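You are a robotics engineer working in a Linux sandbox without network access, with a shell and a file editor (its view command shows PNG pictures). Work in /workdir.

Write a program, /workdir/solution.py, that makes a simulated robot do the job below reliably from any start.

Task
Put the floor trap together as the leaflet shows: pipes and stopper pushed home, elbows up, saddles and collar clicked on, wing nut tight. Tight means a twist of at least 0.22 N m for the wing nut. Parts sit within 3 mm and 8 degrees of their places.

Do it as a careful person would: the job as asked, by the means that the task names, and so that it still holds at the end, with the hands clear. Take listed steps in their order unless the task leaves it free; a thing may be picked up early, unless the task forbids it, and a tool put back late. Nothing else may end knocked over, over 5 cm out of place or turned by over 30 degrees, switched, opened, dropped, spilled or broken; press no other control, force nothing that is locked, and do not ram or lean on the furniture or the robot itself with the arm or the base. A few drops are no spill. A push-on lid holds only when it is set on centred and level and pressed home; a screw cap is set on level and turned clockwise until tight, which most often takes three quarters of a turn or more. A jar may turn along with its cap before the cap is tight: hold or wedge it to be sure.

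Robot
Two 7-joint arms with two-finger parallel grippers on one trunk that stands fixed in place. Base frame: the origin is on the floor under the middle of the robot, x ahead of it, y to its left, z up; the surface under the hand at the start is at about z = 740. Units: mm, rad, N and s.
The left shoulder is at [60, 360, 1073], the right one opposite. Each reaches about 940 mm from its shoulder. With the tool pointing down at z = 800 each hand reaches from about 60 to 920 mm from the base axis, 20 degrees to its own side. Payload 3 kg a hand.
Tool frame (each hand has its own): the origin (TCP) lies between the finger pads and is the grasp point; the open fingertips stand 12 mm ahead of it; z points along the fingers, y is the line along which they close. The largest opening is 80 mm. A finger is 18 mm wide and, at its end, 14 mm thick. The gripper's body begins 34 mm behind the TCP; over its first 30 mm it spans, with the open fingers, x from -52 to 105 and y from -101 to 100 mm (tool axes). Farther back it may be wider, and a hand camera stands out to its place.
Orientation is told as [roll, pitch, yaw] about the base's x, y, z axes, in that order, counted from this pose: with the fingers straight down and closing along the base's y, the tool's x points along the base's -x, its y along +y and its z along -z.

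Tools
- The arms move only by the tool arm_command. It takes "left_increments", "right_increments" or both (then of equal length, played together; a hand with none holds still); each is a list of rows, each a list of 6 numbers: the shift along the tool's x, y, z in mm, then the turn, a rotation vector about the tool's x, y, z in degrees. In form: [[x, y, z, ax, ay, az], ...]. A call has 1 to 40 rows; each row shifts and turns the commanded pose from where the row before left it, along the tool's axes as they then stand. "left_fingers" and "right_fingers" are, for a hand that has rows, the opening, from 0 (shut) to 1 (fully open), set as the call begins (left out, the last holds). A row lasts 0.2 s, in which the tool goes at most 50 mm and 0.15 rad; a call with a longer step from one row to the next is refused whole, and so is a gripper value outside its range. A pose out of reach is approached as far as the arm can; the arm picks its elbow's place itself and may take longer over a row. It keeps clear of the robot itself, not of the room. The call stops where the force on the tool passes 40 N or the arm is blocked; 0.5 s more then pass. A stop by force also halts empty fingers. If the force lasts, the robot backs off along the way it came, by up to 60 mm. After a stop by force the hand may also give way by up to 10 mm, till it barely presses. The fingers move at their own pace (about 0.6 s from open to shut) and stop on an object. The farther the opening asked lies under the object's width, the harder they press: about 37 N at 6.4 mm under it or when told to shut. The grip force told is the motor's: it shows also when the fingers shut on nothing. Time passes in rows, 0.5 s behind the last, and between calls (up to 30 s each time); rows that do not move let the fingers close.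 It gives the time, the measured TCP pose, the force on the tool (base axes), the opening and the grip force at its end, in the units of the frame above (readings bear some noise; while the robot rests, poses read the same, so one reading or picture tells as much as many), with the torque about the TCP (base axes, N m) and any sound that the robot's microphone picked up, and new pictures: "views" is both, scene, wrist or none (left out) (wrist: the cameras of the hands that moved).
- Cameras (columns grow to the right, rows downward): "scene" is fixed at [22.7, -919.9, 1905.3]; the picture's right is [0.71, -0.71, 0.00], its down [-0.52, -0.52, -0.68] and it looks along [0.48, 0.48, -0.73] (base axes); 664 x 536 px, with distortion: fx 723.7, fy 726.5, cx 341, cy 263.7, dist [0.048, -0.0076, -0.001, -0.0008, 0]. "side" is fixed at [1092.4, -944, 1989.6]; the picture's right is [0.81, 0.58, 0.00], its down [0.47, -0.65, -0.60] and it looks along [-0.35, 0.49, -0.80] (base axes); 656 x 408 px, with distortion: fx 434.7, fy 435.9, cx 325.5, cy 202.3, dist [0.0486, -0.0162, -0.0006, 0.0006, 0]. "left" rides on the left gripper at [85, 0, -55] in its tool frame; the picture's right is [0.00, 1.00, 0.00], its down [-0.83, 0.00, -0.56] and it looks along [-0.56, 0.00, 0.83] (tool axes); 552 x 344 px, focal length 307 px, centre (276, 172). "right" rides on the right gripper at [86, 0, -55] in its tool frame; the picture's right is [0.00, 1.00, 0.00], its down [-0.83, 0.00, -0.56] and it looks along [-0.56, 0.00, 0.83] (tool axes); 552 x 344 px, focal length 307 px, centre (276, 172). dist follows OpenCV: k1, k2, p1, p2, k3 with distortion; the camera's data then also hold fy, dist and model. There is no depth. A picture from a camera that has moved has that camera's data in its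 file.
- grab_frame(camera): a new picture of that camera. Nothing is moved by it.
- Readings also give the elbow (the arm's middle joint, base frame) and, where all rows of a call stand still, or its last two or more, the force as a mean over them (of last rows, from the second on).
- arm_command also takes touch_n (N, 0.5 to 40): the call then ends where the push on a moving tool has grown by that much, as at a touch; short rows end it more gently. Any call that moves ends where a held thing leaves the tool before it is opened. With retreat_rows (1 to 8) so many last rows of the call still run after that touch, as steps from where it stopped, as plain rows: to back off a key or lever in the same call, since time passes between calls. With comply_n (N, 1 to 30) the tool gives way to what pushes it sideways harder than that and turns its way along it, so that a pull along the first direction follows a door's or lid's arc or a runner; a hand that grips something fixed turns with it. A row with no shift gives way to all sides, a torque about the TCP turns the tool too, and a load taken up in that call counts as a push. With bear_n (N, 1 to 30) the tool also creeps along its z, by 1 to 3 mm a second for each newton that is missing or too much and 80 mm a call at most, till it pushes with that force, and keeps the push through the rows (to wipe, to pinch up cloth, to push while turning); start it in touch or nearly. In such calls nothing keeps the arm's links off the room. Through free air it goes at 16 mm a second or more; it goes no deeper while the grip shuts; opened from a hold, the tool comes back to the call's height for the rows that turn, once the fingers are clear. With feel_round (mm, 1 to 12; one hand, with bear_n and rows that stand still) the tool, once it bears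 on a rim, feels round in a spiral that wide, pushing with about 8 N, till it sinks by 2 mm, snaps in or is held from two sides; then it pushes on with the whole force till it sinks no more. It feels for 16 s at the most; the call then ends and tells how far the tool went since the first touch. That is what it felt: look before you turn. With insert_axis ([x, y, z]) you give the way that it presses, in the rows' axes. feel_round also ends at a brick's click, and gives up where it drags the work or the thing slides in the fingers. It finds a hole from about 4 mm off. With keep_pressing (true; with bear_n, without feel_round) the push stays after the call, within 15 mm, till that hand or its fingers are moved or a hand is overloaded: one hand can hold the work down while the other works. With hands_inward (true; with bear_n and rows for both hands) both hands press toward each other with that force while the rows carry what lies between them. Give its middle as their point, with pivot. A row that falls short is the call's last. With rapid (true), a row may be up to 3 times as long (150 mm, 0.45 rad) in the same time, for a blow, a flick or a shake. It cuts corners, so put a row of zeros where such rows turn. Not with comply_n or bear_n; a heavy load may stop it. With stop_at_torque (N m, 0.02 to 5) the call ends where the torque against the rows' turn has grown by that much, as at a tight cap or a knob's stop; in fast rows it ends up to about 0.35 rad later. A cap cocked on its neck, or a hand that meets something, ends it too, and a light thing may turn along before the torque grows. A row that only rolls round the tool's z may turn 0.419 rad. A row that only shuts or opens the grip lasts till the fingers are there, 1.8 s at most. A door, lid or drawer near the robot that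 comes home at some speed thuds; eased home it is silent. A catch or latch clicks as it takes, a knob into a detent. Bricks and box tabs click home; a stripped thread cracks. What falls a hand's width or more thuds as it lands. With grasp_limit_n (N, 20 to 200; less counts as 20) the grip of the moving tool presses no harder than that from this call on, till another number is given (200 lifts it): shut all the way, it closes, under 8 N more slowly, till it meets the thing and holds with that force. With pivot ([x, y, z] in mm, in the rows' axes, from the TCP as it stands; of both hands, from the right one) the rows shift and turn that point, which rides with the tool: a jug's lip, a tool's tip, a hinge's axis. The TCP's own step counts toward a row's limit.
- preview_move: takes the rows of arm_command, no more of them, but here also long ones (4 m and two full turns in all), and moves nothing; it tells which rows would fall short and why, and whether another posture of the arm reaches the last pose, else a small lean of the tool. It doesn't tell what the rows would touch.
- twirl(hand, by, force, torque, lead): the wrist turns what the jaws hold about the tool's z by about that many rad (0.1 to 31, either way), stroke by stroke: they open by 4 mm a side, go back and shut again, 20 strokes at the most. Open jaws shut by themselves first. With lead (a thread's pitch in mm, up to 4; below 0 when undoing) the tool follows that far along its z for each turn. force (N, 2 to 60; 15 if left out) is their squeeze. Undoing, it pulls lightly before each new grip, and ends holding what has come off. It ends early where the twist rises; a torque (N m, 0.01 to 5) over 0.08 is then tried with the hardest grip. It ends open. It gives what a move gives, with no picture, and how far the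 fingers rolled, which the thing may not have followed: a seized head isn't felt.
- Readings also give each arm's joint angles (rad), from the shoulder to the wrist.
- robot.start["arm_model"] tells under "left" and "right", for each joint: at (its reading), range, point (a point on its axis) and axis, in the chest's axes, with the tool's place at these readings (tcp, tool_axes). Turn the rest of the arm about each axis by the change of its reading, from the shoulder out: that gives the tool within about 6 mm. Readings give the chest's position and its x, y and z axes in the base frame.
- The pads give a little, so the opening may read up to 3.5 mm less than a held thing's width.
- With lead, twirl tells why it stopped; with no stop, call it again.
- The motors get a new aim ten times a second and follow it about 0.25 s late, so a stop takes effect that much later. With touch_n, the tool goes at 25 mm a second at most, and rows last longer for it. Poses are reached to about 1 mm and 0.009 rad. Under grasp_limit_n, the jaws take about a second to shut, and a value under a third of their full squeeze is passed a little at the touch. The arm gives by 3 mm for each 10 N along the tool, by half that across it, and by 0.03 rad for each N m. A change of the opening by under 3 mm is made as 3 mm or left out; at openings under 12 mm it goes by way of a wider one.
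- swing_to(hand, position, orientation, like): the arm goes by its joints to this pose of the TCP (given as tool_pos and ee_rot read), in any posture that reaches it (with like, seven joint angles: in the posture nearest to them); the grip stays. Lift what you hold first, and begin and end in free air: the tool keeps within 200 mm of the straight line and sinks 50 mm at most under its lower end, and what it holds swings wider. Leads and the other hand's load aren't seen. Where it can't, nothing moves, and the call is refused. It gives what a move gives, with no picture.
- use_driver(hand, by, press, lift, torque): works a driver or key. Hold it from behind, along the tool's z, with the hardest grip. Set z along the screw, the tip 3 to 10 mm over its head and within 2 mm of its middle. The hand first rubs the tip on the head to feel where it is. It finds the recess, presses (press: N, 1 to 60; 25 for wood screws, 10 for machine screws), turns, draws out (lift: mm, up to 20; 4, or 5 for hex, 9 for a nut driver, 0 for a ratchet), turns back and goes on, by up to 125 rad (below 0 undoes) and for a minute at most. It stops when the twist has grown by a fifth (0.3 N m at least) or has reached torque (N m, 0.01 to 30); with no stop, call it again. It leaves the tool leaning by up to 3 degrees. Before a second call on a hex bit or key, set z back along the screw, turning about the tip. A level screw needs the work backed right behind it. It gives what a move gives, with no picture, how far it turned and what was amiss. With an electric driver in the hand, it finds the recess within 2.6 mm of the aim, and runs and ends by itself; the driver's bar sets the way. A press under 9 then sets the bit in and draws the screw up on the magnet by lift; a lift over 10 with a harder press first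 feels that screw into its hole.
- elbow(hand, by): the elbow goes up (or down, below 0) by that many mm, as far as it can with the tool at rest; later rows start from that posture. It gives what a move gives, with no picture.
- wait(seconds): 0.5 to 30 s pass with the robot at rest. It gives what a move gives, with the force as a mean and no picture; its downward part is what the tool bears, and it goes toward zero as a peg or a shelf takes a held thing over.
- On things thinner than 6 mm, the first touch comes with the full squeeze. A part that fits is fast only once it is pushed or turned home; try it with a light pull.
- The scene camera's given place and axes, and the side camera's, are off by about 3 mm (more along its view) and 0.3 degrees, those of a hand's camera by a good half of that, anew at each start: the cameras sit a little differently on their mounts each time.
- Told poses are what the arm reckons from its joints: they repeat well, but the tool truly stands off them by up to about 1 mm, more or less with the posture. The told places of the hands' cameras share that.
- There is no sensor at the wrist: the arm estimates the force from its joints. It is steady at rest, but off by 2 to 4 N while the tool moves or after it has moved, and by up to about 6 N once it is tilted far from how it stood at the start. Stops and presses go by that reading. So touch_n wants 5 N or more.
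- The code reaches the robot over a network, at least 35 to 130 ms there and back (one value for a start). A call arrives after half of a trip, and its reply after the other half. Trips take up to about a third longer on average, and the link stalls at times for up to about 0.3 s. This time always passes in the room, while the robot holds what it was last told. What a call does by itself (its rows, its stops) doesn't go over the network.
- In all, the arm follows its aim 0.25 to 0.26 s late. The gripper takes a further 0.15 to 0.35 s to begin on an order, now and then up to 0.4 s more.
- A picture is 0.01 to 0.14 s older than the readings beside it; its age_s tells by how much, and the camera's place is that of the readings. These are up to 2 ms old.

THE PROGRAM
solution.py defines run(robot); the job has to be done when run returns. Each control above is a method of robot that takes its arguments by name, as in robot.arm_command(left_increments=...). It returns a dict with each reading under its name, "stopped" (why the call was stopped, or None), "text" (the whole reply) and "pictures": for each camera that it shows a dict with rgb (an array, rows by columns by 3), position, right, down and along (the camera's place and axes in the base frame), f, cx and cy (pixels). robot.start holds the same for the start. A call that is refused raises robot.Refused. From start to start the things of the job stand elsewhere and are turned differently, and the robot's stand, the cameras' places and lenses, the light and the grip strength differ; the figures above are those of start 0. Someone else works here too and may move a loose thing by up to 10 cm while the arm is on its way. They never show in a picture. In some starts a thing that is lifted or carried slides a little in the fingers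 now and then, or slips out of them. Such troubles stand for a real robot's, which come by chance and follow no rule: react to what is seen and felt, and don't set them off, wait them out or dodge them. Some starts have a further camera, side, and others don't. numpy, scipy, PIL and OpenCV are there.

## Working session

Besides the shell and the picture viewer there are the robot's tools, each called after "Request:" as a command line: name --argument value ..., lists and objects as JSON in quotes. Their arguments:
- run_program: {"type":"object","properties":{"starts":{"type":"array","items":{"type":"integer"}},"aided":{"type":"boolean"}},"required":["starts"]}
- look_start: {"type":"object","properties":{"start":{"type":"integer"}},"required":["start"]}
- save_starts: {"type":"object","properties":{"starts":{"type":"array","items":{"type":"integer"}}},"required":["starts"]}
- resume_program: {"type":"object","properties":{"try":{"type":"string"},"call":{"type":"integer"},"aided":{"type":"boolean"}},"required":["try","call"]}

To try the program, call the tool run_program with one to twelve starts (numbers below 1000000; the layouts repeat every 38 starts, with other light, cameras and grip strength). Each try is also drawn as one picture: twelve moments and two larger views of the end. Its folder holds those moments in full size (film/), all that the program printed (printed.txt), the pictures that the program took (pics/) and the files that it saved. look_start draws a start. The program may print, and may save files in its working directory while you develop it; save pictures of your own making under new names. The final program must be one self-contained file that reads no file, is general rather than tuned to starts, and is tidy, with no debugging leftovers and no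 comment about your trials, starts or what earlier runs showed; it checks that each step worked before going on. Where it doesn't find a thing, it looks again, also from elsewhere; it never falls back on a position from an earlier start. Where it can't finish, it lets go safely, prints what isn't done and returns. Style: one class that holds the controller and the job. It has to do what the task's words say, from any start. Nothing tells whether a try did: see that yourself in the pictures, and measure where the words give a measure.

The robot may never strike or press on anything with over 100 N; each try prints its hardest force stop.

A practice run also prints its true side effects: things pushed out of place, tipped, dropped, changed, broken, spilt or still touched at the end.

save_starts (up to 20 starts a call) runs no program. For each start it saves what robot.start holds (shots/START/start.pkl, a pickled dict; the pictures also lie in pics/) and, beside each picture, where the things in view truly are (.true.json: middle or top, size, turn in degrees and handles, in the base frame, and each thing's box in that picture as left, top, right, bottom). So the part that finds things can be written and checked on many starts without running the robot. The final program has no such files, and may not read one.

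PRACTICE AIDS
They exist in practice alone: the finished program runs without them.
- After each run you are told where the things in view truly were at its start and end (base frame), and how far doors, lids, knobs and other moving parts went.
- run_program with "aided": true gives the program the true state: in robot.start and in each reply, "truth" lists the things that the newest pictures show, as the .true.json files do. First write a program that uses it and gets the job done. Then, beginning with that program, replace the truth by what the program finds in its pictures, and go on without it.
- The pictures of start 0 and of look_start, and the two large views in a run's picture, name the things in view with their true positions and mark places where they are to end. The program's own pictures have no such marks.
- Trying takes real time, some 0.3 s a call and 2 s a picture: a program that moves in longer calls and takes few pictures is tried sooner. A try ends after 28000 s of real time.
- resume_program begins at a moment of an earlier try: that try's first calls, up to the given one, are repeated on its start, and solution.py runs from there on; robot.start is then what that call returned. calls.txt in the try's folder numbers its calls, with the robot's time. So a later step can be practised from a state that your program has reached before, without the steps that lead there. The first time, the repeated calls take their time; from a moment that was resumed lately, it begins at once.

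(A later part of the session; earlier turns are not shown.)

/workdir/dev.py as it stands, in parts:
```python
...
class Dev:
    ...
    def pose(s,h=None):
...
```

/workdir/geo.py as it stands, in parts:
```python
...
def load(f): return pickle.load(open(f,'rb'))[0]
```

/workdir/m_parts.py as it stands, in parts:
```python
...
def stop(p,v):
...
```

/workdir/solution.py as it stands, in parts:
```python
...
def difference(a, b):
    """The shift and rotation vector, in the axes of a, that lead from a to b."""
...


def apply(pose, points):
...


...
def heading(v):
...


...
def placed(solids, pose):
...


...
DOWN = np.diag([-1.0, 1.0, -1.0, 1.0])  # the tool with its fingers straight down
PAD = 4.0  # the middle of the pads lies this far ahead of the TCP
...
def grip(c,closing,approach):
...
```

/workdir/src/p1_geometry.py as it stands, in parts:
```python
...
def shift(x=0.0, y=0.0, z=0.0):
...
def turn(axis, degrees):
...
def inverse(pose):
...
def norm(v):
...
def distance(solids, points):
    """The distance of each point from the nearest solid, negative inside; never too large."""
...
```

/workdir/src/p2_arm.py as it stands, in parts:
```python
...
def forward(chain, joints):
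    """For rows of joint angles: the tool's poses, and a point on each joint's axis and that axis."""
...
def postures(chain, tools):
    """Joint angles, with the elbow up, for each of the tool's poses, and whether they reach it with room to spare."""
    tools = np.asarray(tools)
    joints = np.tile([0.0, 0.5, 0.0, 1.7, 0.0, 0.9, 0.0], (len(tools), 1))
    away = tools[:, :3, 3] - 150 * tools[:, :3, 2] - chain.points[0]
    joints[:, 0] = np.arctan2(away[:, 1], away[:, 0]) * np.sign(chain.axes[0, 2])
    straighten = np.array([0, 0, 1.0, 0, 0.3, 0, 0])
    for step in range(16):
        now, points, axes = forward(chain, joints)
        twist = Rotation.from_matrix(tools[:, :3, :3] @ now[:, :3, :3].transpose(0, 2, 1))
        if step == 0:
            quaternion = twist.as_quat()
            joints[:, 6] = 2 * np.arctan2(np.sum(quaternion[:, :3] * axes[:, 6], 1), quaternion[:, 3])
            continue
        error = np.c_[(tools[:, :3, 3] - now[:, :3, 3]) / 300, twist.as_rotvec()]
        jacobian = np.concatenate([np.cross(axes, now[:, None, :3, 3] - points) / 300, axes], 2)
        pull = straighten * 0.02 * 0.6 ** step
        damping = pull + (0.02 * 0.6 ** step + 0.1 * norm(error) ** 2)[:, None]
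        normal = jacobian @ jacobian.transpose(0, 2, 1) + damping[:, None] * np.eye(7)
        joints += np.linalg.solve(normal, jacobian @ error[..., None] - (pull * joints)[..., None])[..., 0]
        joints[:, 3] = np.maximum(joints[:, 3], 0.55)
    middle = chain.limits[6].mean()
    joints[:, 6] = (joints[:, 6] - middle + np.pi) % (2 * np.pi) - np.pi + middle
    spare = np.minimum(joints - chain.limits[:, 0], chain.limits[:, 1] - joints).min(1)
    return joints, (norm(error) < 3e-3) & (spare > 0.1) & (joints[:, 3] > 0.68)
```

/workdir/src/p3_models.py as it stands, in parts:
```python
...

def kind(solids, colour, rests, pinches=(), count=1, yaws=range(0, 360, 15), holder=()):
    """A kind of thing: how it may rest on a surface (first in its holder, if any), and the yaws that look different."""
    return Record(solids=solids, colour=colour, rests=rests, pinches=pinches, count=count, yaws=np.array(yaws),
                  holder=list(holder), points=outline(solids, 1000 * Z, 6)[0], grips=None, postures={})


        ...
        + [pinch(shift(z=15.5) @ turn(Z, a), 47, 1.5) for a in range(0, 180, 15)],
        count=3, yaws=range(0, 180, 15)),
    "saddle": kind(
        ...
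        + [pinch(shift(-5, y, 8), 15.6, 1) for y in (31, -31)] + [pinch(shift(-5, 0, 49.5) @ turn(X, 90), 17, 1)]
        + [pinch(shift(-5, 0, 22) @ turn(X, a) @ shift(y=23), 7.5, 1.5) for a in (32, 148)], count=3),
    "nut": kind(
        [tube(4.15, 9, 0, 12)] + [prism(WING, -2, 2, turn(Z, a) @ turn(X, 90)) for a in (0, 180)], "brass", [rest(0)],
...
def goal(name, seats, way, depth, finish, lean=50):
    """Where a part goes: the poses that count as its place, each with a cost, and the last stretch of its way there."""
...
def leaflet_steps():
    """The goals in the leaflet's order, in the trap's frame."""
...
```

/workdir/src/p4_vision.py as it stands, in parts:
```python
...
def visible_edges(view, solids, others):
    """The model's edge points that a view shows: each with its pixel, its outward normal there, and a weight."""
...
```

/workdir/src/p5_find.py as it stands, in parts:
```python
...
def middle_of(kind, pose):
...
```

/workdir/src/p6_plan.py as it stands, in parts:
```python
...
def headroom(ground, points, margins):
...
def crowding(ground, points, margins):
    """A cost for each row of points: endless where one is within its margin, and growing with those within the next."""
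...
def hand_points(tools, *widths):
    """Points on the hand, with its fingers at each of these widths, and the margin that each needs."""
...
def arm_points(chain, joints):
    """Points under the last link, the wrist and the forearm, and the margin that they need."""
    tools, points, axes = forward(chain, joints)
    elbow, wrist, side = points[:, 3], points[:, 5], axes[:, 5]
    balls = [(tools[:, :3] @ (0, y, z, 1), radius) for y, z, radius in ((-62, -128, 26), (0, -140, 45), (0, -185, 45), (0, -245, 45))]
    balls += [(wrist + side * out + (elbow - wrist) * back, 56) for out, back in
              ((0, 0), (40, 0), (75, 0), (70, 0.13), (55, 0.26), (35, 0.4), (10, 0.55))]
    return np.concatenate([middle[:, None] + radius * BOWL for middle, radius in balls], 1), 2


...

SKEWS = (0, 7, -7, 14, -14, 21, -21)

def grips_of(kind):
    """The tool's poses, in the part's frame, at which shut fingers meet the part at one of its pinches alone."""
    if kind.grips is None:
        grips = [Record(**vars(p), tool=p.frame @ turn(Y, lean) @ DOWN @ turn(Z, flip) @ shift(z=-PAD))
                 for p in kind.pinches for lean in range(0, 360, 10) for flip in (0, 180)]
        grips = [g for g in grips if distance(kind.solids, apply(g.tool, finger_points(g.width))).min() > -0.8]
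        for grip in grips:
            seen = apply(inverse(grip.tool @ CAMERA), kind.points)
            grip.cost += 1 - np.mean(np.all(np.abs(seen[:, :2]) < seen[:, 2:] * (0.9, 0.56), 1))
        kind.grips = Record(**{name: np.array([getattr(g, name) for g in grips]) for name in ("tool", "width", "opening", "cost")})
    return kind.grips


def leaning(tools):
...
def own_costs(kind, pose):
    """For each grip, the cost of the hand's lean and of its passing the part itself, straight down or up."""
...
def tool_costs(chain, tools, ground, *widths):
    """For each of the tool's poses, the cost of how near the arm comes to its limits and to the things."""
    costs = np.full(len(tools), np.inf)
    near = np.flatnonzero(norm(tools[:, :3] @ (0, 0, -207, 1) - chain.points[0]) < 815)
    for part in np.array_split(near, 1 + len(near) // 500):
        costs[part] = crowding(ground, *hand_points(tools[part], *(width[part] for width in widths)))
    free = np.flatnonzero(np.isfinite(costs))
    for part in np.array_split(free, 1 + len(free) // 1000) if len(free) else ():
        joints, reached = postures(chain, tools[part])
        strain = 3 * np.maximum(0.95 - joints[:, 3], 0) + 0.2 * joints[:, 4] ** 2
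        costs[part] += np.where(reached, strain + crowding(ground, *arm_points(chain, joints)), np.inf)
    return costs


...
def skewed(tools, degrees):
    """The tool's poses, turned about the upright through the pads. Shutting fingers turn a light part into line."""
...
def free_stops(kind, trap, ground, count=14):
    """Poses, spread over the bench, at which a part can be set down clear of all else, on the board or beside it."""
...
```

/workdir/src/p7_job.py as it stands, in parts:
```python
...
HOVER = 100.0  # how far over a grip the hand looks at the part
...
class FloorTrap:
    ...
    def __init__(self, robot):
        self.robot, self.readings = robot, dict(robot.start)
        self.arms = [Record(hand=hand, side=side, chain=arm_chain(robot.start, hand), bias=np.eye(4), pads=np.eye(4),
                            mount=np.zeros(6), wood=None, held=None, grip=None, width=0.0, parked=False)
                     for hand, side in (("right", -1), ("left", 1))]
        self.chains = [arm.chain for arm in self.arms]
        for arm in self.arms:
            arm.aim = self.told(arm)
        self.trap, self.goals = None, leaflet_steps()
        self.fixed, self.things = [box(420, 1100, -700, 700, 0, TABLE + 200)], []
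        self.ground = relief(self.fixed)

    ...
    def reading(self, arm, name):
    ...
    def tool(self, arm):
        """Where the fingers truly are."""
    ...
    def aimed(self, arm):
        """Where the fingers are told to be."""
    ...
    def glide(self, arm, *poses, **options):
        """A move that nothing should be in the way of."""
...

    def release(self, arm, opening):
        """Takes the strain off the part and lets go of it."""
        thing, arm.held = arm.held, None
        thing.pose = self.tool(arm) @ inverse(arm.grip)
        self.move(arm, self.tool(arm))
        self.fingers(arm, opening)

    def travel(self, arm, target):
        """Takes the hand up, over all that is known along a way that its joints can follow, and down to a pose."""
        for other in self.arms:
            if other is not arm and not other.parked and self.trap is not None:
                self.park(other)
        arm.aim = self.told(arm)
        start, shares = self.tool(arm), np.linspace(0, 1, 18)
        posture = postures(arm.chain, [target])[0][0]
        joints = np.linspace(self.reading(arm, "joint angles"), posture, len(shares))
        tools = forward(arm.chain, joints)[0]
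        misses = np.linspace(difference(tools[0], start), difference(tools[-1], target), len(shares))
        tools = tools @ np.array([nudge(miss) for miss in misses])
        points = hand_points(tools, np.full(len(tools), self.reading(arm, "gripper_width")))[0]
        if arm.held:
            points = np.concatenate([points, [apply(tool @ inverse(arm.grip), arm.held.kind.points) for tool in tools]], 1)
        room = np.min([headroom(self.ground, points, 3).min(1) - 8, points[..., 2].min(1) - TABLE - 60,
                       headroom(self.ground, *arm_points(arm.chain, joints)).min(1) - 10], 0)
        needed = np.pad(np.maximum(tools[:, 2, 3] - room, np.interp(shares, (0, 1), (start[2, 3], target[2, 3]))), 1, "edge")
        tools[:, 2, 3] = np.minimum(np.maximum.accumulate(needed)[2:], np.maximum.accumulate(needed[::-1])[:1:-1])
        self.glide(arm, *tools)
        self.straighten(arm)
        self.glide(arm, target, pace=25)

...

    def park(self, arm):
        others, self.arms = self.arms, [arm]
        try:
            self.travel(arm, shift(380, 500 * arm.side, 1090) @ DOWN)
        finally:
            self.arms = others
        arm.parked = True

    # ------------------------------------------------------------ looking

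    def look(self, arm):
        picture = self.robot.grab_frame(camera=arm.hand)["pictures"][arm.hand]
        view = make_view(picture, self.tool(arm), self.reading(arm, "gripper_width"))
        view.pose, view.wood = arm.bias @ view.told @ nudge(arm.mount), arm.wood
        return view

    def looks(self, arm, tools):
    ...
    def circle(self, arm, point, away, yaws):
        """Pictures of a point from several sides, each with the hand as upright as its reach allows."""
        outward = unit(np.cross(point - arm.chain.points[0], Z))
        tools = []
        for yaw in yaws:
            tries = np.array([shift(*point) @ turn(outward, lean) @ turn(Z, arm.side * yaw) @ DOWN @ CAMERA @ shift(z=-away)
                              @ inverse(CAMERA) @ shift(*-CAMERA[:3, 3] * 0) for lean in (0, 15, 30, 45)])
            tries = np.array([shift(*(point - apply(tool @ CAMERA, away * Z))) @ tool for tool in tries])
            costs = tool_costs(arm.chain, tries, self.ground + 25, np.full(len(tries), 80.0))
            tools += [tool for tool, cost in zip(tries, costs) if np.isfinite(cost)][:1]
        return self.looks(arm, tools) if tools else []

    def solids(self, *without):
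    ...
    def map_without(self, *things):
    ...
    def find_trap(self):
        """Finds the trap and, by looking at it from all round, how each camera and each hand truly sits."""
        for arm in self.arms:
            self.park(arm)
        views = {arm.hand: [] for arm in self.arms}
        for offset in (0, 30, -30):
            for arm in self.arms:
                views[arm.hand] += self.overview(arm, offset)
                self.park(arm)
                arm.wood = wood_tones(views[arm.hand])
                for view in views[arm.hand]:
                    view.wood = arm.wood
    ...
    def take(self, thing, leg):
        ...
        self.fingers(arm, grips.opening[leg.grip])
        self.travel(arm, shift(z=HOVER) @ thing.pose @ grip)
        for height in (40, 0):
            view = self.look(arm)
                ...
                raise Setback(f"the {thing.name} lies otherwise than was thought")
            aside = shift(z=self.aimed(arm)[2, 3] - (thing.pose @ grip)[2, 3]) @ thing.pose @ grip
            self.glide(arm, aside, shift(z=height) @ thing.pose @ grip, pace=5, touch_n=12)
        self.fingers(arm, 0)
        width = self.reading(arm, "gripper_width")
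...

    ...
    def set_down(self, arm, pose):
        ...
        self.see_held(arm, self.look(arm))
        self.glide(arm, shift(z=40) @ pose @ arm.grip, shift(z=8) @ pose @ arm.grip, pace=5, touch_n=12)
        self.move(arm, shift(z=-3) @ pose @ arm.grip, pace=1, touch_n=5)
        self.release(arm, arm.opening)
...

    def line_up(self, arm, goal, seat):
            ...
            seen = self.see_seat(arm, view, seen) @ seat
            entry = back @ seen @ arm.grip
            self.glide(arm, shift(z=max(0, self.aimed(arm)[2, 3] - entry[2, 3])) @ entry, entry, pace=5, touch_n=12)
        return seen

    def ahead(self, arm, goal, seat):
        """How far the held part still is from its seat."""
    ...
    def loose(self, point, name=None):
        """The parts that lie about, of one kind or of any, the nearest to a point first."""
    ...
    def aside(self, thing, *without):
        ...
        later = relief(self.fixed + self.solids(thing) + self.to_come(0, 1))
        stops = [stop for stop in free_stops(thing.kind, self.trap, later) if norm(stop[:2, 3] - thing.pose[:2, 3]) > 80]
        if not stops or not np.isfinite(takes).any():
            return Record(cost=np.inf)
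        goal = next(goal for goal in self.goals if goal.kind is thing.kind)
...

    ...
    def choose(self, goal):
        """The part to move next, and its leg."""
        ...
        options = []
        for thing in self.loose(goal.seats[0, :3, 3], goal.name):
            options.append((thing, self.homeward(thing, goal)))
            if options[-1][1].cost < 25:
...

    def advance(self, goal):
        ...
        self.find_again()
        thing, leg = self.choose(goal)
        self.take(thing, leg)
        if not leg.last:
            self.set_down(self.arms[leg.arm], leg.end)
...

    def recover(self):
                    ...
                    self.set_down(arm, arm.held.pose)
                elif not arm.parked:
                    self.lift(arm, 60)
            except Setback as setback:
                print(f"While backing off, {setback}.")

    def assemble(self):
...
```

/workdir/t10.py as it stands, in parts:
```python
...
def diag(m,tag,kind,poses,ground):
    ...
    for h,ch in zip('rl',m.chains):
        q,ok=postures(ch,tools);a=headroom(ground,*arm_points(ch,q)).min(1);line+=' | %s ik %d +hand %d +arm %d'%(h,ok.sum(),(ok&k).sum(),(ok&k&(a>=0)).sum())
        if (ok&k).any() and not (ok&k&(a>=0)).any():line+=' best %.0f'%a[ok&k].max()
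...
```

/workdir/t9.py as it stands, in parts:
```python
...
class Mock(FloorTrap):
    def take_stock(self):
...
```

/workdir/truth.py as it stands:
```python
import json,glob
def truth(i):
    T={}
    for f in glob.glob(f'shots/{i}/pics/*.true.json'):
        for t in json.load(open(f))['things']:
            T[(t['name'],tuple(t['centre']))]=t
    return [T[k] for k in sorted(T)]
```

```bash
cd /workdir; export OMP_NUM_THREADS=1; cat > t16.py <<'E'
from t9 import *
rng=np.random.default_rng(0)
for s,name in [(7,'bung'),(20,'saddle'),(30,'saddle'),(0,'bung'),(2,'bung'),(36,'bung'),(29,'bung'),(28,'saddle'),(34,'saddle'),(4,'saddle'),(24,'bung')]:
  m=Mock(Record(start=st));m.s=s;m.take_stock()
  for th in m.things:
    p=(inverse(m.trap)@th.pose)[:3,3]
    if th.name==name and p[0]>110 and abs(p[1])<100:
        ground=m.map_without();sol=m.fixed+m.solids(th);g=grips_of(th.kind);c=np.flatnonzero(np.isfinite(own_costs(th.kind,th.pose)))
        N=20000;i=rng.choice(c,N);sk=rng.uniform(-25,25,N);dl=rng.uniform(-5,5,N);back=rng.uniform(0,4,N)
        tools=np.array([skewed(th.pose@g.tool[k]@shift(z=PAD)@turn(Y,d)@shift(z=-PAD-b),a) for k,a,d,b in zip(i,sk,dl,back)])
        for h,ch in zip('rl',m.chains):
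            k=np.flatnonzero(norm(tools[:,:3]@(0,0,-207,1)-ch.points[0])<815)
            if not len(k):continue
            pts,mm=hand_points(tools[k],g.opening[i[k]]);k=k[headroom(ground,pts,0*mm).min(1)>0]
            if not len(k):continue
            q,ok=postures(ch,tools[k]);ok=norm(forward(ch,q)[0][:,:3,3]-tools[k,:3,3])<1.5;k,q=k[ok],q[ok]
            if not len(k):continue
            ap=arm_points(ch,q)[0];da=distance(sol,ap.reshape(-1,3)).reshape(len(k),-1).min(1);da=np.minimum(da,ap[...,2].min(1)-740)
            pts,mm=hand_points(tools[k],g.opening[i[k]]);b=pts[:,mm==1];db=np.minimum(distance(sol,b.reshape(-1,3)).reshape(len(k),-1).min(1),b[...,2].min(1)-740)
            j=np.argmax(np.minimum(np.minimum(da,2*db),(q[:,3]-.5)*100)-np.abs(sk[k])/5)
            print(s,name,p[:2].round(),h,len(k),'arm %.0f body %.0f q4 %.2f q5 %.2f skew %.0f w%.0f lean %.0f'%(da[j],db[j],q[j,3],q[j,4],sk[k[j]],g.width[i[k[j]]],leaning(tools[k[j]])),flush=True)
E
time python3 t16.py
```

```text
7 bung [181.  56.] r 182 arm 1 body 10 q4 0.63 q5 0.03 skew -1 w30 lean 30
20 saddle [139. -73.] r 48 arm 40 body 11 q4 0.74 q5 0.51 skew 15 w8 lean 42
30 saddle [171. -56.] r 85 arm 16 body 10 q4 0.65 q5 0.14 skew -8 w17 lean 26
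0 bung [157.  89.] r 112 arm 8 body 12 q4 0.57 q5 -0.16 skew -6 w12 lean 27
0 bung [157.  89.] l 126 arm 37 body 15 q4 0.76 q5 0.71 skew 7 w30 lean 47
2 bung [197.  37.] r 643 arm 12 body 14 q4 0.62 q5 -0.29 skew 1 w30 lean 23
2 bung [197.  37.] l 157 arm 25 body 13 q4 0.81 q5 -0.23 skew 18 w30 lean 35
36 bung [152.  32.] r 184 arm 13 body 11 q4 0.68 q5 0.03 skew -3 w12 lean 7
36 bung [152.  32.] l 85 arm 43 body 11 q4 0.85 q5 -0.02 skew 24 w30 lean 9
29 bung [142.  51.] r 254 arm 23 body 13 q4 0.84 q5 0.03 skew 11 w30 lean 4
29 bung [142.  51.] l 17 arm 34 body 7 q4 0.76 q5 -0.07 skew 7 w47 lean 11
28 saddle [181. -85.] r 261 arm 41 body 6 q4 0.86 q5 0.24 skew -1 w16 lean 16
34 saddle [193. -12.] r 679 arm 20 body 10 q4 0.77 q5 0.11 skew 6 w17 lean 7
34 saddle [193. -12.] l 10 arm 8 body 3 q4 0.55 q5 -0.34 skew -1 w16 lean 27
4 saddle [136. -26.] r 495 arm 27 body 13 q4 1.05 q5 0.06 skew -10 w16 lean 6
24 bung [179. -36.] r 885 arm 24 body 21 q4 0.82 q5 0.01 skew -13 w12 lean 3
real	0m30.146s
user	0m27.181s
sys	0m2.811s
```

```bash
cd /workdir; export OMP_NUM_THREADS=1; python3 - <<'E'
s=open('src/p3_models.py').read()
s=s.replace('''yaws=range(0, 360, 15), holder=()):''','''yaws=range(0, 360, 15), holder=(), leans=range(0, 360, 10)):''')
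s=s.replace('''holder=list(holder), points''','''holder=list(holder), leans=leans, points''')
s=s.replace('''count=3, yaws=range(0, 180, 15)),''','''count=3, yaws=range(0, 180, 15), leans=range(-60, 61, 5)),''')
s=s.replace('''for a in (32, 148)], count=3),''','''for a in (32, 148)],
        count=3, leans=range(0, 360, 5)),''')
open('src/p3_models.py','w').write(s)
s=open('src/p6_plan.py').read()
s=s.replace('for lean in range(0, 360, 10) for flip','for lean in kind.leans for flip')
s=s.replace('SKEWS = (0, 7, -7, 14, -14, 21, -21)','SKEWS = (0, 5, -5, 10, -10, 15, -15, 20, -20)')
s=s.replace('''        strain = 3 * np.maximum(0.95 - joints[:, 3], 0) + 0.2 * joints[:, 4] ** 2
        costs[part] += np.where(reached, strain + crowding(ground, *arm_points(chain, joints)), np.inf)
''','''        strain = np.interp(joints[:, 3], (0.58, 0.7, 0.95), (8, 0.75, 0)) + 0.2 * joints[:, 4] ** 2
        arm = arm_points(chain, joints)
        costs[part] += np.where(reached, strain + 15 * crowding(ground, arm, 1) + np.minimum(crowding(ground, arm, 2), 2), np.inf)
''')
s=s.replace('''for middle, radius in balls], 1), 2''','''for middle, radius in balls], 1)''').replace('''"""Points under the last link, the wrist and the forearm, and the margin that they need."""''','''"""Points under the last link, the wrist and the forearm."""''')
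open('src/p6_plan.py','w').write(s)
s=open('src/p2_arm.py').read()
s=s.replace('(joints[:, 3] > 0.68)','(joints[:, 3] > 0.58)').replace('np.maximum(joints[:, 3], 0.55)','np.maximum(joints[:, 3], 0.53)')
open('src/p2_arm.py','w').write(s)
s=open('src/p7_job.py').read()
s=s.replace('headroom(self.ground, *arm_points(arm.chain, joints))','headroom(self.ground, arm_points(arm.chain, joints), 2)')
open('src/p7_job.py','w').write(s)
E
sed -i 's/\*arm_points(ch,q))/arm_points(ch,q),2)/' t10.py; time python3 t13.py 0 2 3 4 7 8 20 24 28 29 30 31 34 35 36 37
```

```text
0 695  | saddle [ 142. -106.] cost 1.2 n4 r skew 0 w16 lean 14 | bung [157.  89.] cost 5.0 n1 l skew 0 w47 lean 40
2 644  | saddle [ 179. -127.] cost 1.8 n9 r skew 0 w17 lean 5 | bung [197.  37.] cost 5.1 n4 l skew 0 w47 lean 35
3 644  | saddle [ 193. -135.] cost 0.9 n56 r skew 0 w28 lean 4 | bung [164.  83.] cost 2.1 n23 l skew 0 w47 lean 20
4 644  | saddle [136. -26.] cost 2.0 n8 r skew 0 w16 lean 6 | bung [160.  96.] cost 1.9 n30 l skew 0 w47 lean 15
7 694  | bung [181.  56.] cost inf n0 r skew 0 w12 lean 20
8 644  | bung [175.  49.] cost 2.4 n9 r skew 0 w12 lean 15
20 694  | saddle [139. -73.] cost 12.3 n1 r skew -15 w16 lean 24 | bung [180. 102.] cost 0.9 n32 l skew 0 w12 lean 15
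24 644  | bung [179. -36.] cost 2.5 n98 r skew -5 w12 lean 5
28 694  | saddle [181. -85.] cost 3.7 n2 r skew -5 w16 lean 14
29 645  | saddle [ 168. -140.] cost 1.1 n22 r skew 0 w16 lean 9 | bung [142.  51.] cost 4.9 n27 l skew 5 w47 lean 10 | bung [155. 155.] cost 0.5 n138 l skew 0 w12 lean 10
30 695  | saddle [171. -56.] cost 19.3 n2 r skew 10 w16 lean 19
31 644  | saddle [ 179. -163.] cost 1.9 n7 r skew 0 w16 lean 14 | bung [162.  82.] cost 2.1 n24 l skew 0 w47 lean 20 | bung [178. -93.] cost 0.3 n35 r skew 0 w12 lean 5
34 644  | saddle [193. -12.] cost 2.8 n2 r skew 0 w17 lean 5 | bung [172. 122.] cost 0.5 n67 l skew 0 w12 lean 10
35 644  | saddle [ 155. -113.] cost 1.8 n4 r skew 0 w8 lean 6 | bung [177.  94.] cost 0.6 n60 l skew 0 w12 lean 15
36 644  | bung [152.  32.] cost 4.1 n11 l skew -5 w47 lean 10
37 694  | saddle [ 176. -156.] cost 4.4 n26 r skew -5 w16 lean 24 | bung [173.  64.] cost 2.2 n10 l skew 0 w30 lean 25
real	0m5.043s
user	0m4.888s
sys	0m0.148s
```

```bash
cd /workdir; export OMP_NUM_THREADS=1; (python3 t9.py 5 6 21 0 2 3 4 20 30 > tmp/o1 2>&1 &); timeout 560 python3 t9.py 8 24 28 29 31 34 36 37 > tmp/o2 2>&1; sleep 5; cat tmp/o1 tmp/o2
```

```text
 5 (694,20) n16 baf:r1(2>0) out:l4(11>31) sto:l3(19>19) bra:l6(3>3) bra:r1(3>0) bra:l2(3>0) bra:l1(3>0) sad:r18(5>5) sad:r13(15>75) sad:r17(0>0) sad:r12(26>64) sad:r22(36>36) sad:r12(26>64) sad:r1(10>10) sad:r5(0>0) sad:l1(10>10) sad:r1(10>10) bun:l3(25>25) bun:l1(0>0) bun:l1(0>0) col:r3(20>20) lid:r1(0>0) nut:r0(0>0) legs 23 t21 
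 6 (695,20) n16 baf:r1(2>0) out:l9(1>2) out:l4(12>31) sto:l3(19>19) bra:l6(3>3) bra:r1(3>0) bra:l2(3>0) bra:l1(3>0) sad:r17(10>10) sad:r12(21>69) sad:r17(3>3) sad:r12(26>64) sad:r1(10>10) sad:r5(0>0) sad:l1(10>10) sad:r12(26>64) sad:r1(10>10) bun:l3(25>25) bun:l3(14>14) bun:l1(0>0) col:r3(20>20) lid:r1(0>0) nut:r0(0>0) legs 23 t19 
21 (694,20) n16 baf:r1(2>0) out:l8(11>12) out:l4(12>31) sto:l3(19>19) bra:l6(3>3) bra:r1(3>0) bra:l3(3>0) bra:l1(3>0) sad:r17(3>3) sad:r17(0>0) sad:r12(26>64) sad:r1(10>10) sad:r17(5>5) sad:l12(26>64) sad:l1(10>10) sad:r12(26>64) sad:r1(10>10) bun:l8(14>14) bun:r1(0>0) bun:l1(0>0) bun:l1(0>0) col:r3(20>20) lid:r1(0>0) nut:r6(0>0) legs 24 t23 
 0 (695,-80) n16 *bun:l11(40>40) baf:r1(2>0) out:l7(1>2) out:r2(12>14) sto:l3(19>19) bra:l7(3>3) bra:r1(3>0) bra:l2(3>0) bra:l1(3>0) sad:r17(13>13) sad:r12(26>64) sad:r1(10>10) sad:r17(3>3) sad:l12(26>64) sad:l1(10>10) sad:r12(26>64) sad:r1(10>10) bun:r1(0>0) bun:l1(0>0) bun:l1(0>0) col:r4(30>30) lid:r1(0>0) nut:r0(0>0) legs 23 t18 
 2 (644,-80) n16 *bun:l11(35>35) baf:r1(2>0) out:l4(11>31) sto:l7(10>10) sto:l3(19>19) bra:l6(3>3) bra:r1(3>0) bra:l1(3>0) bra:l1(3>0) sad:r18(5>5) sad:r17(0>0) sad:r13(15>75) sad:r1(10>10) sad:r13(21>69) sad:l1(10>10) sad:r12(26>64) sad:r1(10>10) bun:r1(0>0) bun:l1(0>0) bun:l1(0>0) col:r3(20>20) lid:r1(0>0) nut:r0(0>0) legs 23 t22 
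 3 (644,-80) n16 *bun:l7(14>14) baf:r1(2>0) out:l5(1>2) out:r1(2>0) sto:l3(19>19) bra:r5(12>10) bra:l2(3>0) bra:l1(3>0) sad:r17(6>5) sad:r12(26>64) sad:r1(10>10) sad:r12(26>64) sad:l1(10>10) sad:r12(26>64) sad:r1(10>10) bun:r1(0>0) bun:r1(0>0) bun:l1(0>0) col:r3(19>19) lid:r1(0>0) nut:r5(10>10) nut:r0(0>0) legs 22 t21 
 8 (644,-80) n16 *bun:r7(14>14) *sad:r5(0>0) baf:r1(2>0) out:l4(11>31) sto:l3(19>19) bra:r5(12>10) bra:l4(3>0) bra:l1(3>0) sad:r1(10>10) sad:r12(26>64) sad:l1(10>10) sad:r1(10>10) bun:r1(0>0) bun:l1(0>0) bun:l1(0>0) col:r3(20>20) lid:r1(0>0) nut:r0(0>0) legs 18 t19 
24 (644,-80) n16 *bun:r7(4>4)s-5 baf:r1(2>0) out:l6(11>12) out:r1(2>0) sto:l3(19>19) bra:r5(3>0) bra:l4(23>19) bra:l1(3>0) sad:r12(21>69) sad:r17(1>0) sad:l12(26>64) sad:r1(10>10) sad:l1(10>10) sad:r12(26>64) sad:r1(10>10) bun:r1(0>0) bun:l2(10>10) bun:l1(0>0) col:r3(20>19) lid:r1(0>0) nut:r0(0>0) legs 21 t21 
28 (694,-130) n16 *sad:r20(13>13)s-5 baf:r1(2>0) out:l6(1>2) out:r2(15>14) sto:l4(29>29) bra:r6(33>30) bra:l1(3>0) bra:l1(3>0) sad:r12(21>69) sad:r12(21>69) sad:r1(10>10) sad:r12(26>64) sad:l1(10>10) sad:r1(10>10) bun:l8(25>25) bun:r1(0>0) bun:l1(0>0) bun:l1(0>0) col:r3(19>20) lid:r1(0>0) nut:r6(0>0) legs 21 t17 
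29 (645,-80) n16 *bun:l9(10>10)s5 *bra:l6(3>3) baf:r1(2>0) out:l4(11>31) legs 4 t12 !!! Trying again: no grip leads the stopper to its place.
31 (644,-80) n16 *bun:l7(15>14) baf:r1(2>0) out:l6(1>2) out:r1(2>0) sto:l3(20>19) bra:l6(3>3) bra:r1(3>0) bra:l2(6>10) bra:l1(3>0) sad:r17(5>5) sad:r1(10>10) sad:r1(15>14) sad:r12(26>64) sad:r1(10>10) bun:r6(0>0) bun:r1(0>0) bun:r1(0>0) bun:l1(0>0) col:r3(20>19) lid:r1(0>0) nut:r0(0>0) legs 21 t19 
34 (644,-30) n16 *sad:r19(5>5) baf:r1(2>0) out:l5(1>2) out:r1(2>0) sto:l3(19>19) bra:l6(3>3) bra:r1(3>0) bra:l2(3>0) bra:l1(3>0) sad:r12(26>64) sad:r12(26>64) sad:r1(10>10) sad:l1(10>10) sad:r12(26>64) sad:r1(10>10) bun:l5(4>4) bun:r1(0>0) bun:l1(0>0) bun:l1(0>0) col:r3(19>19) lid:r1(0>0) nut:r0(0>0) legs 22 t19 
36 (644,-30) n16 *bun:l9(10>10)s-5 baf:r1(2>0) out:l7(17>16) out:r1(2>0) sto:l3(20>19) bra:l6(3>3) bra:r1(3>0) bra:l3(13>10) bra:l1(3>0) sad:r13(10>80) sad:r12(21>69) sad:r1(10>10) sad:r14(10>80) sad:l1(10>10) sad:r1(10>10) bun:r1(0>0) bun:l1(0>0) bun:l1(0>0) col:r3(19>20) lid:r1(0>0) nut:r0(0>0) legs 21 t18 
37 (694,20) n16 *bun:l7(25>25) *sad:r22(23>23)s-5 baf:r1(2>0) out:l4(11>31) sto:l3(19>19) bra:l6(3>3) bra:r1(3>0) bra:l1(3>0) bra:l1(3>0) sad:r1(10>10) sad:r21(26>26) sad:l12(26>64) sad:l1(10>10) sad:r12(26>64) sad:r1(10>10) bun:r1(0>0) bun:l1(5>4) bun:l1(0>0) col:r3(19>19) lid:r1(0>0) nut:r0(0>0) legs 21 t17 
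```

```bash
cd /workdir; cat tmp/o1 | tail -3; cat dev.py | head -70; cat sheet.py; ls runs | tail -20; sed -n 1,30p runs/013*/calls.txt 2>/dev/null | cut -c1-200
```

```text
 4 (644,-80) n16 *sad:r18(5>5) baf:r1(2>0) out:l5(1>2) out:r1(2>0) sto:l7(0>0) sto:l3(19>19) bra:l6(3>3) bra:r1(3>0) bra:l2(3>0) bra:l1(3>0) sad:r1(10>10) sad:r12(26>64) sad:l1(10>10) sad:r12(26>64) sad:r1(10>10) bun:l7(14>14) bun:r1(0>0) bun:l1(0>0) bun:l1(0>0) col:r3(19>19) lid:r1(0>0) nut:r0(0>0) legs 22 t22 
20 (694,70) n16 *sad:r29(23>23)s-15 baf:r1(2>0) out:l2(11>14) sto:l3(19>19) bra:l7(12>10) bra:l1(3>0) bra:l1(3>0) sad:r12(26>64) sad:r12(21>69) sad:r1(10>10) sad:l3(25>25) sad:r12(26>64) sad:r1(10>10) bun:l10(25>25)s-5 bun:r1(0>0) bun:l1(0>0) bun:l1(0>0) col:r4(30>30) lid:r1(0>0) nut:r0(0>0) legs 20 t23 
30 (695,-30) n16 *sad:r36(18>18)s10 baf:r1(2>0) out:l9(1>2) out:r4(19>26) sto:l8(19>19) sto:l3(19>19) bra:l6(3>3) bra:r1(3>0) bra:l2(3>0) bra:l1(3>0) sad:r17(3>3) sad:r12(26>64) sad:r1(10>10) sad:r12(26>64) sad:l1(10>10) sad:r12(21>69) sad:r1(10>10) bun:l4(30>29) bun:l2(20>19) bun:l1(0>0) col:r3(20>20) lid:r1(0>0) nut:l6(0>0) legs 23 t24 

import pickle
np.set_printoptions(precision=2,suppress=True,linewidth=200)
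def ori(yaw=0,pitch=0,roll=0): return turn(Z,yaw)@turn(Y,pitch)@turn(X,roll)@DOWN
def grip(c,closing,approach):
    T=np.eye(4);T[:3,1]=unit(np.array(closing,float));T[:3,2]=unit(np.array(approach,float));T[:3,0]=np.cross(T[:3,1],T[:3,2]);T[:3,3]=c;return T@shift(z=-PAD)
class Dev:
    def __init__(s,robot,h):
        s.r=robot;s.last=dict(robot.start);s.h=h
        st=pickle.load(open('/workdir/shots/0/start.pkl','rb'));s.ch={k:arm_chain(st,k) for k in('left','right')};s.aims={k:s.pose(k) for k in s.ch}
    @property
    def aim(s): return s.aims[s.h]
    def pose(s,h=None):
        h=h or s.h;T=shift(*s.last[h+'_tool_pos']);T[:3,:3]=Rotation.from_euler('xyz',s.last[h+'_ee_rot']).as_matrix();return T@DOWN
    def done(s,r,T,tag):
        s.last.update(r);h=s.h;e=difference(T,s.pose());e[:3]=T[:3,:3]@e[:3]
        s.aims[h]=s.pose() if r['stopped'] or 'out of reach' in r['text'] else T
        x=' | '.join(l for l in r['text'].split('\n') if not l.startswith(('clock','left','right_','right j','chest','pictures','stops so','stopped')))
        if tag or r['stopped'] or x: print(tag,np.array(r[h+'_tool_pos']),'e',e.round(1),'F',np.array(r[h+'_wrist_force']),'w',r[h+'_gripper_width'],r[h+'_gripper_force'],(r['stopped'] or '')[:90],x[:260])
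        return r
    def line(s,T,tag='',step=25,w=None,still=0,**k):
        a=s.aim;d=difference(a,T);n=max(1,int(np.ceil(max(norm(d[:3])/step,norm(d[3:])/6))))
        P=[a@nudge(d*i/n) for i in range(n+1)]
        rows=[];c=a
        for q in P[1:]:
            e=difference(c,q).round(2);e[:3]=e[:3].round(1);rows.append(e.tolist());c=c@nudge(e)
        rows+=[[0.]*6]*still;T=c
        if w is not None: k[s.h+'_fingers']=w/80
        return s.done(s.r.arm_command(**{s.h+'_increments':rows},**k),T,tag)
    def rel(s,v,tag='',**k): return s.line(shift(*v)@s.aim,tag,**k)
    def fingers(s,w,tag=''): return s.line(s.aim,tag,w=w,still=3)
    def swing(s,T,tag=''):
        q,ok=postures(s.ch[s.h],[T])
        if not ok[0]: print('IK?',q)
        return s.done(s.r.swing_to(hand=s.h,position=T[:3,3].tolist(),orientation=Rotation.from_matrix((T@DOWN)[:3,:3]).as_euler('xyz').tolist(),like=q[0].tolist()),T,tag)
    def via(s,T,z,tag=''):
        s.rel([0,0,max(0,z-s.aim[2,3])]);s.swing(shift(z=max(0,z-T[2,3]))@T);s.line(T,tag)
    def snap(s,name,cam=None):
        cam=cam or s.h;pic=s.r.grab_frame(camera=cam)['pictures'][cam]
        pickle.dump((pic,{k:v for k,v in s.last.items() if k not in('pictures','arm_model')},None),open(name+'.pkl','wb'));cv2.imwrite(name+'.png',pic['rgb'][::-1,::-1,::-1] if cam in s.ch else pic['rgb'][...,::-1])
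    def pick(s,T,w,z=960):
        s.fingers(w);s.via(T@shift(z=-40),z);s.line(T,step=10);s.fingers(0,'grip')
TRAP=shift(694.8,-80.17,752)
import sys,cv2,numpy as np
def sheet(files,out,cols,scale=1.0,labels=None):
    ims=[cv2.imread(f) if isinstance(f,str) else f for f in files]
    ims=[cv2.resize(i,None,fx=scale,fy=scale,interpolation=cv2.INTER_AREA if scale<1 else cv2.INTER_CUBIC) for i in ims]
    h=max(i.shape[0] for i in ims);w=max(i.shape[1] for i in ims)
    rows=(len(ims)+cols-1)//cols
    S=np.zeros((rows*h,cols*w,3),np.uint8)
    for k,i in enumerate(ims):
        if labels: cv2.putText(i,str(labels[k]),(4,16),0,0.55,(0,255,255),2)
        S[k//cols*h:k//cols*h+i.shape[0],k%cols*w:k%cols*w+i.shape[1]]=i
    cv2.imwrite(out,S)
if __name__=='__main__':
    sheet(sys.argv[4:],sys.argv[1],int(sys.argv[2]),float(sys.argv[3]),[f.split('/')[-1][:-4] for f in sys.argv[4:]])
003_start6
004_start0
005_start0
006_start0
007_start0
008_start0
009_start0
010_start0
011_start0
012_start0
013_start0
014_start0
014_start1
014_start10
014_start12
014_start17
014_start21
014_start24
014_start28
015_start7
1 1.9 s swing_to
2 3.6 s arm_command
3 4.4 s arm_command
4 7.4 s swing_to
5 9.5 s arm_command
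6 10.9 s arm_command
7 12.7 s arm_command
8 13.6 s arm_command
9 13.7 s grab_frame
10 15.9 s arm_command
11 18.6 s swing_to
12 21.7 s arm_command
13 23.4 s arm_command
14 25.6 s arm_command
15 25.6 s grab_frame
16 27.4 s arm_command
17 28.8 s arm_command
18 28.8 s grab_frame
19 34.4 s wait
20 34.5 s grab_frame
21 36.0 s arm_command
22 39.7 s swing_to
23 41.0 s arm_command
24 41.8 s arm_command
25 45.6 s swing_to
26 47.8 s arm_command
27 49.1 s arm_command
28 50.9 s arm_command
29 51.9 s arm_command
30 51.9 s grab_frame
```

```bash
cd /workdir; export OMP_NUM_THREADS=1; python3 - <<'E'
s=open('src/p7_job.py').read()
def sub(a,b,c=1):
    global s
    assert s.count(a)>=1,a
    s=s.replace(a,b)
sub('''    def travel(self, arm, target):
        """Takes the hand up, over all that is known along a way that its joints can follow, and down to a pose."""
        for other in self.arms:
            if other is not arm and not other.parked and self.trap is not None:
                self.park(other)
        arm.aim''','''    def travel(self, arm, target):
        for other in self.arms:
            if other is not arm:
                self.park(other)
        self.cruise(arm, target)

    def cruise(self, arm, target):
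        """Takes the hand up, over all that is known along a way that its joints can follow, and down to a pose."""
        arm.aim''')
a=s.index('    def park');b=s.index('    # ------------------------------------------------------------ looking')
s=s[:a]+'''    def park(self, arm):
        if not arm.parked:
            self.cruise(arm, shift(380, 500 * arm.side, 1090) @ DOWN)
            arm.parked = True

'''+s[b:]
a=s.index('            tries = np.array([shift(*point) @ turn(outward');b=s.index('            costs = tool_costs(arm.chain, tries')
s=s[:a]+'''            tries = [turn(outward, lean) @ turn(Z, arm.side * yaw) @ DOWN for lean in (0, 15, 30, 45)]
            tries = np.array([shift(*(point - apply(tool @ CAMERA, away * Z))) @ tool for tool in tries])
'''+s[b:]
sub('''if np.isfinite(cost)][:1]''','''if cost < 4][:1]''')
sub('''        self.travel(arm, shift(z=HOVER) @ thing.pose @ grip)
''','''        self.travel(arm, shift(z=HOVER) @ skewed(thing.pose @ grip, leg.skew))
''')
sub('''            aside = shift(z=self.aimed(arm)[2, 3] - (thing.pose @ grip)[2, 3]) @ thing.pose @ grip
            self.glide(arm, aside, shift(z=height) @ thing.pose @ grip, pace=5, touch_n=12)
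''','''            self.descend(arm, shift(z=height) @ skewed(thing.pose @ grip, leg.skew))
''')
sub('''    def release(self''','''    def descend(self, arm, pose):
        """Takes the hand sideways till it is over a pose, and then gently down to it."""
        self.glide(arm, shift(z=max(0, self.aimed(arm)[2, 3] - pose[2, 3])) @ pose, pose, pace=5, touch_n=12)

    def release(self''')
sub('''        self.glide(arm, shift(z=40) @ pose @ arm.grip, shift(z=8) @ pose @ arm.grip, pace=5, touch_n=12)
''','''        self.descend(arm, shift(z=8) @ pose @ arm.grip)
''')
sub('''            entry = back @ seen @ arm.grip
            self.glide(arm, shift(z=max(0, self.aimed(arm)[2, 3] - entry[2, 3])) @ entry, entry, pace=5, touch_n=12)
''','''            self.descend(arm, back @ seen @ arm.grip)
''')
sub('''        stops = [stop for stop in free_stops(thing.kind, self.trap, later) if norm(stop[:2, 3] - thing.pose[:2, 3]) > 80]
''','''        stops = [stop for stop in free_stops(thing.kind, self.trap, later)
                 if norm(stop[:2, 3] - thing.pose[:2, 3]) > 80 and norm(stop[:2, 3] - self.trap[:2, 3]) > 240]
''')
sub('''        for thing in self.loose(goal.seats[0, :3, 3], goal.name):
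''','''        for thing in sorted(self.loose(goal.seats[0, :3, 3], goal.name), key=lambda thing: thing is not self.last):
''')
sub('''        self.trap, self.goals = None, leaflet_steps()''','''        self.trap, self.goals, self.last = None, leaflet_steps(), None''')
sub('''        thing, leg = self.choose(goal)
''','''        thing, leg = self.choose(goal)
        self.last = thing
''')
sub('''            if not arm.parked:
                self.park(arm)
        print''','''            self.park(arm)
        print''')
open('src/p7_job.py','w').write(s)
E
cat > src/dev_log.py <<'E'


# ================= DEV =================
import pickle,time,os,io,traceback
np.set_printoptions(precision=1,suppress=True,linewidth=200)
class _P(pickle.Pickler):
    def persistent_id(self,o):
        return next((n for n,k in KINDS.items() if k is o),None) if isinstance(o,Record) else None
class _U(pickle.Unpickler):
    def persistent_load(self,n):return KINDS[n]
class _Robot:
    def __init__(s,r):s.r=r;s.start=r.start;s.Refused=r.Refused;s.n=0;s.pics=0;s.tag=''
    def __getattr__(s,name):
        def call(**k):
            try:out=getattr(s.r,name)(**k)
            except s.r.Refused as e:
                print('   #%d %s REFUSED %s'%(s.n,name,str(e)[:200]));raise
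            finally:s.n+=1
            if name=='grab_frame':s.pics+=1;return out
            x=' | '.join(l for l in out['text'].split('\n') if not l.startswith(('clock','left','right_','right j','chest','pictures','stops so','stopped')))
            h=k.get('hand') or ('left' if 'left_increments' in k else 'right' if 'right_increments' in k else s.h);s.h=h
            if out['stopped'] or x or s.tag or name=='swing_to':
                print('   #%d %s %s %s F%s T%.2f w%.1f %s %s'%(s.n,s.tag or name,h[0],np.array(out[h+'_tool_pos']),np.array(out[h+'_wrist_force']).round().astype(int),out[h+'_wrist_torque'][2],out[h+'_gripper_width'],(out['stopped'] or '')[:60],x[:200]))
            return out
        return call
def _draw(v,models,name,others=()):
    im=cv2.resize(np.clip(v.rgb-12,0,255).astype(np.uint8)[...,::-1],None,fx=1.5,fy=1.5,interpolation=cv2.INTER_CUBIC)
    for m,col in zip(models,((0,255,0),(255,0,255),(0,255,255))):
        for p in visible_edges(v,m,others).pixels: cv2.circle(im,tuple(((p+.5)*24-8).astype(int)),10,col,-1,cv2.LINE_AA,4)
    cv2.imwrite(name+'.jpg',im[::-1,::-1],[cv2.IMWRITE_JPEG_QUALITY,85])
_fit=fit;_fits=[]
def fit(*a,**k):
    r=_fit(*a,**k);_fits.append(r);del _fits[:-4];return r
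class Dev(FloorTrap):
    def say(s,*a):print('#%d t%.0f'%(s.robot.n,s.readings['clock']),*a,flush=True)
    def look(s,arm):
        s.view=super().look(arm);return s.view
    def take_stock(s):
        if RESUME:
            d=_U(open('/workdir/runs/%s/state_%d.pkl'%RESUME,'rb')).load();r=s.readings;vars(s).update(d);s.readings={**s.readings,**r};s.chains=[a.chain for a in s.arms];s.robot.n=RESUME[1];return
        super().take_stock()
        s.say('trap',s.trap[:3,3],'%.2f'%heading(s.trap[:3,0]),'cpu %.0f'%time.process_time())
        for a in s.arms:print('  ',a.hand,'mount',a.mount.round(2).tolist(),'pads',a.pads[:3,3],'bias',a.bias[:3,3]+(a.bias[:3,:3]-np.eye(3))@s.trap[:3,3])
        print('  ',' '.join('%s%s'%(t.name[:3],'LOST' if t.lost else middle_of(t.kind,t.pose).round().astype(int)) for t in s.things))
    def find_lost(s,views,*a):
        lost=[t for t in s.things if t.lost];super().find_lost(views,*a)
        if len(lost)<10:s.say('find_lost',len(views),' '.join('%s%s'%(t.name[:3],'LOST' if t.lost else (middle_of(t.kind,t.pose).round(),t.pose[2,:3].round(1))) for t in lost))
        if len(lost)<10 or any(t.lost for t in lost):_P(open('views_%d.pkl'%s.robot.n,'wb')).dump(([Record(**{**vars(v),'rgb':(v.rgb-12).round().clip(0,255).astype(np.uint8),'slopes':None,'likeness':{}}) for v in views],s.things,s.trap))
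    def advance(s,goal):
        _P(open('state_%d.pkl'%s.robot.n,'wb')).dump({k:({a:b for a,b in v.items() if a!='pictures'} if k=='readings' else v) for k,v in vars(s).items() if k not in('robot','view','ground')})
        if STOP and goal.name==STOP:raise SystemError
        return super().advance(goal)
    def take(s,thing,leg):
        G=grips_of(thing.kind);g=G.tool[leg.grip];p=thing.pose;s.n0=s.robot.n
        s.say('TAKE',thing.name,'rl'[leg.arm],middle_of(thing.kind,p).round(),'cost %.1f w%.0f lean %.0f>%.0f skew %d'%(leg.cost,G.width[leg.grip],leaning(p@g),leaning(leg.end@g),leg.skew),'home' if leg.last else leg.end[:3,3].round())
        try:super().take(thing,leg)
        finally:
            print('   seen',difference(shift(*p[:3,3]),thing.pose@inverse(p)@shift(*p[:3,3]))[[0,1,5]],'q%.2f'%_fits[-1].quality,'w',s.reading(s.arms[leg.arm],'gripper_width'))
            if hasattr(s,'view'):_draw(s.view,[placed(thing.kind.solids,thing.pose)],'d%04d_take_%s'%(s.robot.n,thing.name))
    def see_held(s,arm,view):
        g=arm.grip;super().see_held(arm,view);t=s.tool(arm)
        print('   held',difference(inverse(g)@g,inverse(arm.grip@shift(z=PAD))@g@shift(z=PAD)),'q',' '.join('%.2f/%d'%(f.quality,f.seen) for f in _fits[-2:]))
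        _draw(view,[placed(arm.held.kind.solids,t@inverse(arm.grip))],'d%04d_held_%s'%(s.robot.n,arm.held.name))
    def see_seat(s,arm,view,seat):
        r=super().see_seat(arm,view,seat);print('   seat',r[:3,3],'q%.2f/%d'%(_fits[-1].quality,_fits[-1].seen))
        held=placed(arm.held.kind.solids,s.tool(arm)@inverse(arm.grip));rest=placed(placed(KINDS['trap'].solids,s.trap)+s.solids(*(t for t in s.things if t.loose)),r)
        _draw(view,[held,rest],'d%04d_held_%s'%(s.robot.n,arm.held.name),held+rest);return r
    def tagged(s,tag,f,*a):
        old,s.robot.tag=s.robot.tag,tag
        try:return f(*a)
        finally:s.robot.tag=old
    def enter(s,arm,goal,seat):
        s.cur=goal,seat;s.tagged('enter',super().enter,arm,goal,seat);print('   ahead %.1f'%s.ahead(arm,goal,seat))
    def push(s,arm,way,most):
        n=s.robot.n;r=super().push(arm,way,most);print('   push',r,'calls',s.robot.n-n,'F',s.reading(arm,'wrist_force'),'ahead %.1f'%s.ahead(arm,*s.cur) if arm.held else '');return r
    def screw(s,arm):return s.tagged('screw',super().screw,arm)
    def verify(s,arm,thing):
        r=super().verify(arm,thing);f=_fits[-1];print('   verify',f.moved,'q%.2f/%d'%(f.quality,f.seen));_draw(s.view,[placed(thing.kind.solids,thing.pose),placed(thing.kind.solids,f.pose)],'d%04d_done_%s'%(s.robot.n,thing.name));return r
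def run(robot):
    d=Dev(_Robot(robot))
    try:d.assemble()
    except SystemError:pass
    d.say('end pics',d.robot.pics,'cpu %.0f'%time.process_time())
E
cat > build.sh <<'E'
#!/bin/bash
# build.sh [resume_run call] ; STOP=name
cd /workdir; cat src/p[1-7]*.py src/dev_log.py > solution.py
if [ -n "$1" ]; then echo "RESUME=('$1',$2)" >> solution.py; else echo "RESUME=None" >> solution.py; fi
echo "STOP='$STOP'" >> solution.py; python3 -c "import ast;ast.parse(open('solution.py').read())"
E
chmod +x build.sh; STOP=branch ./build.sh
```

```text
(no output)
```

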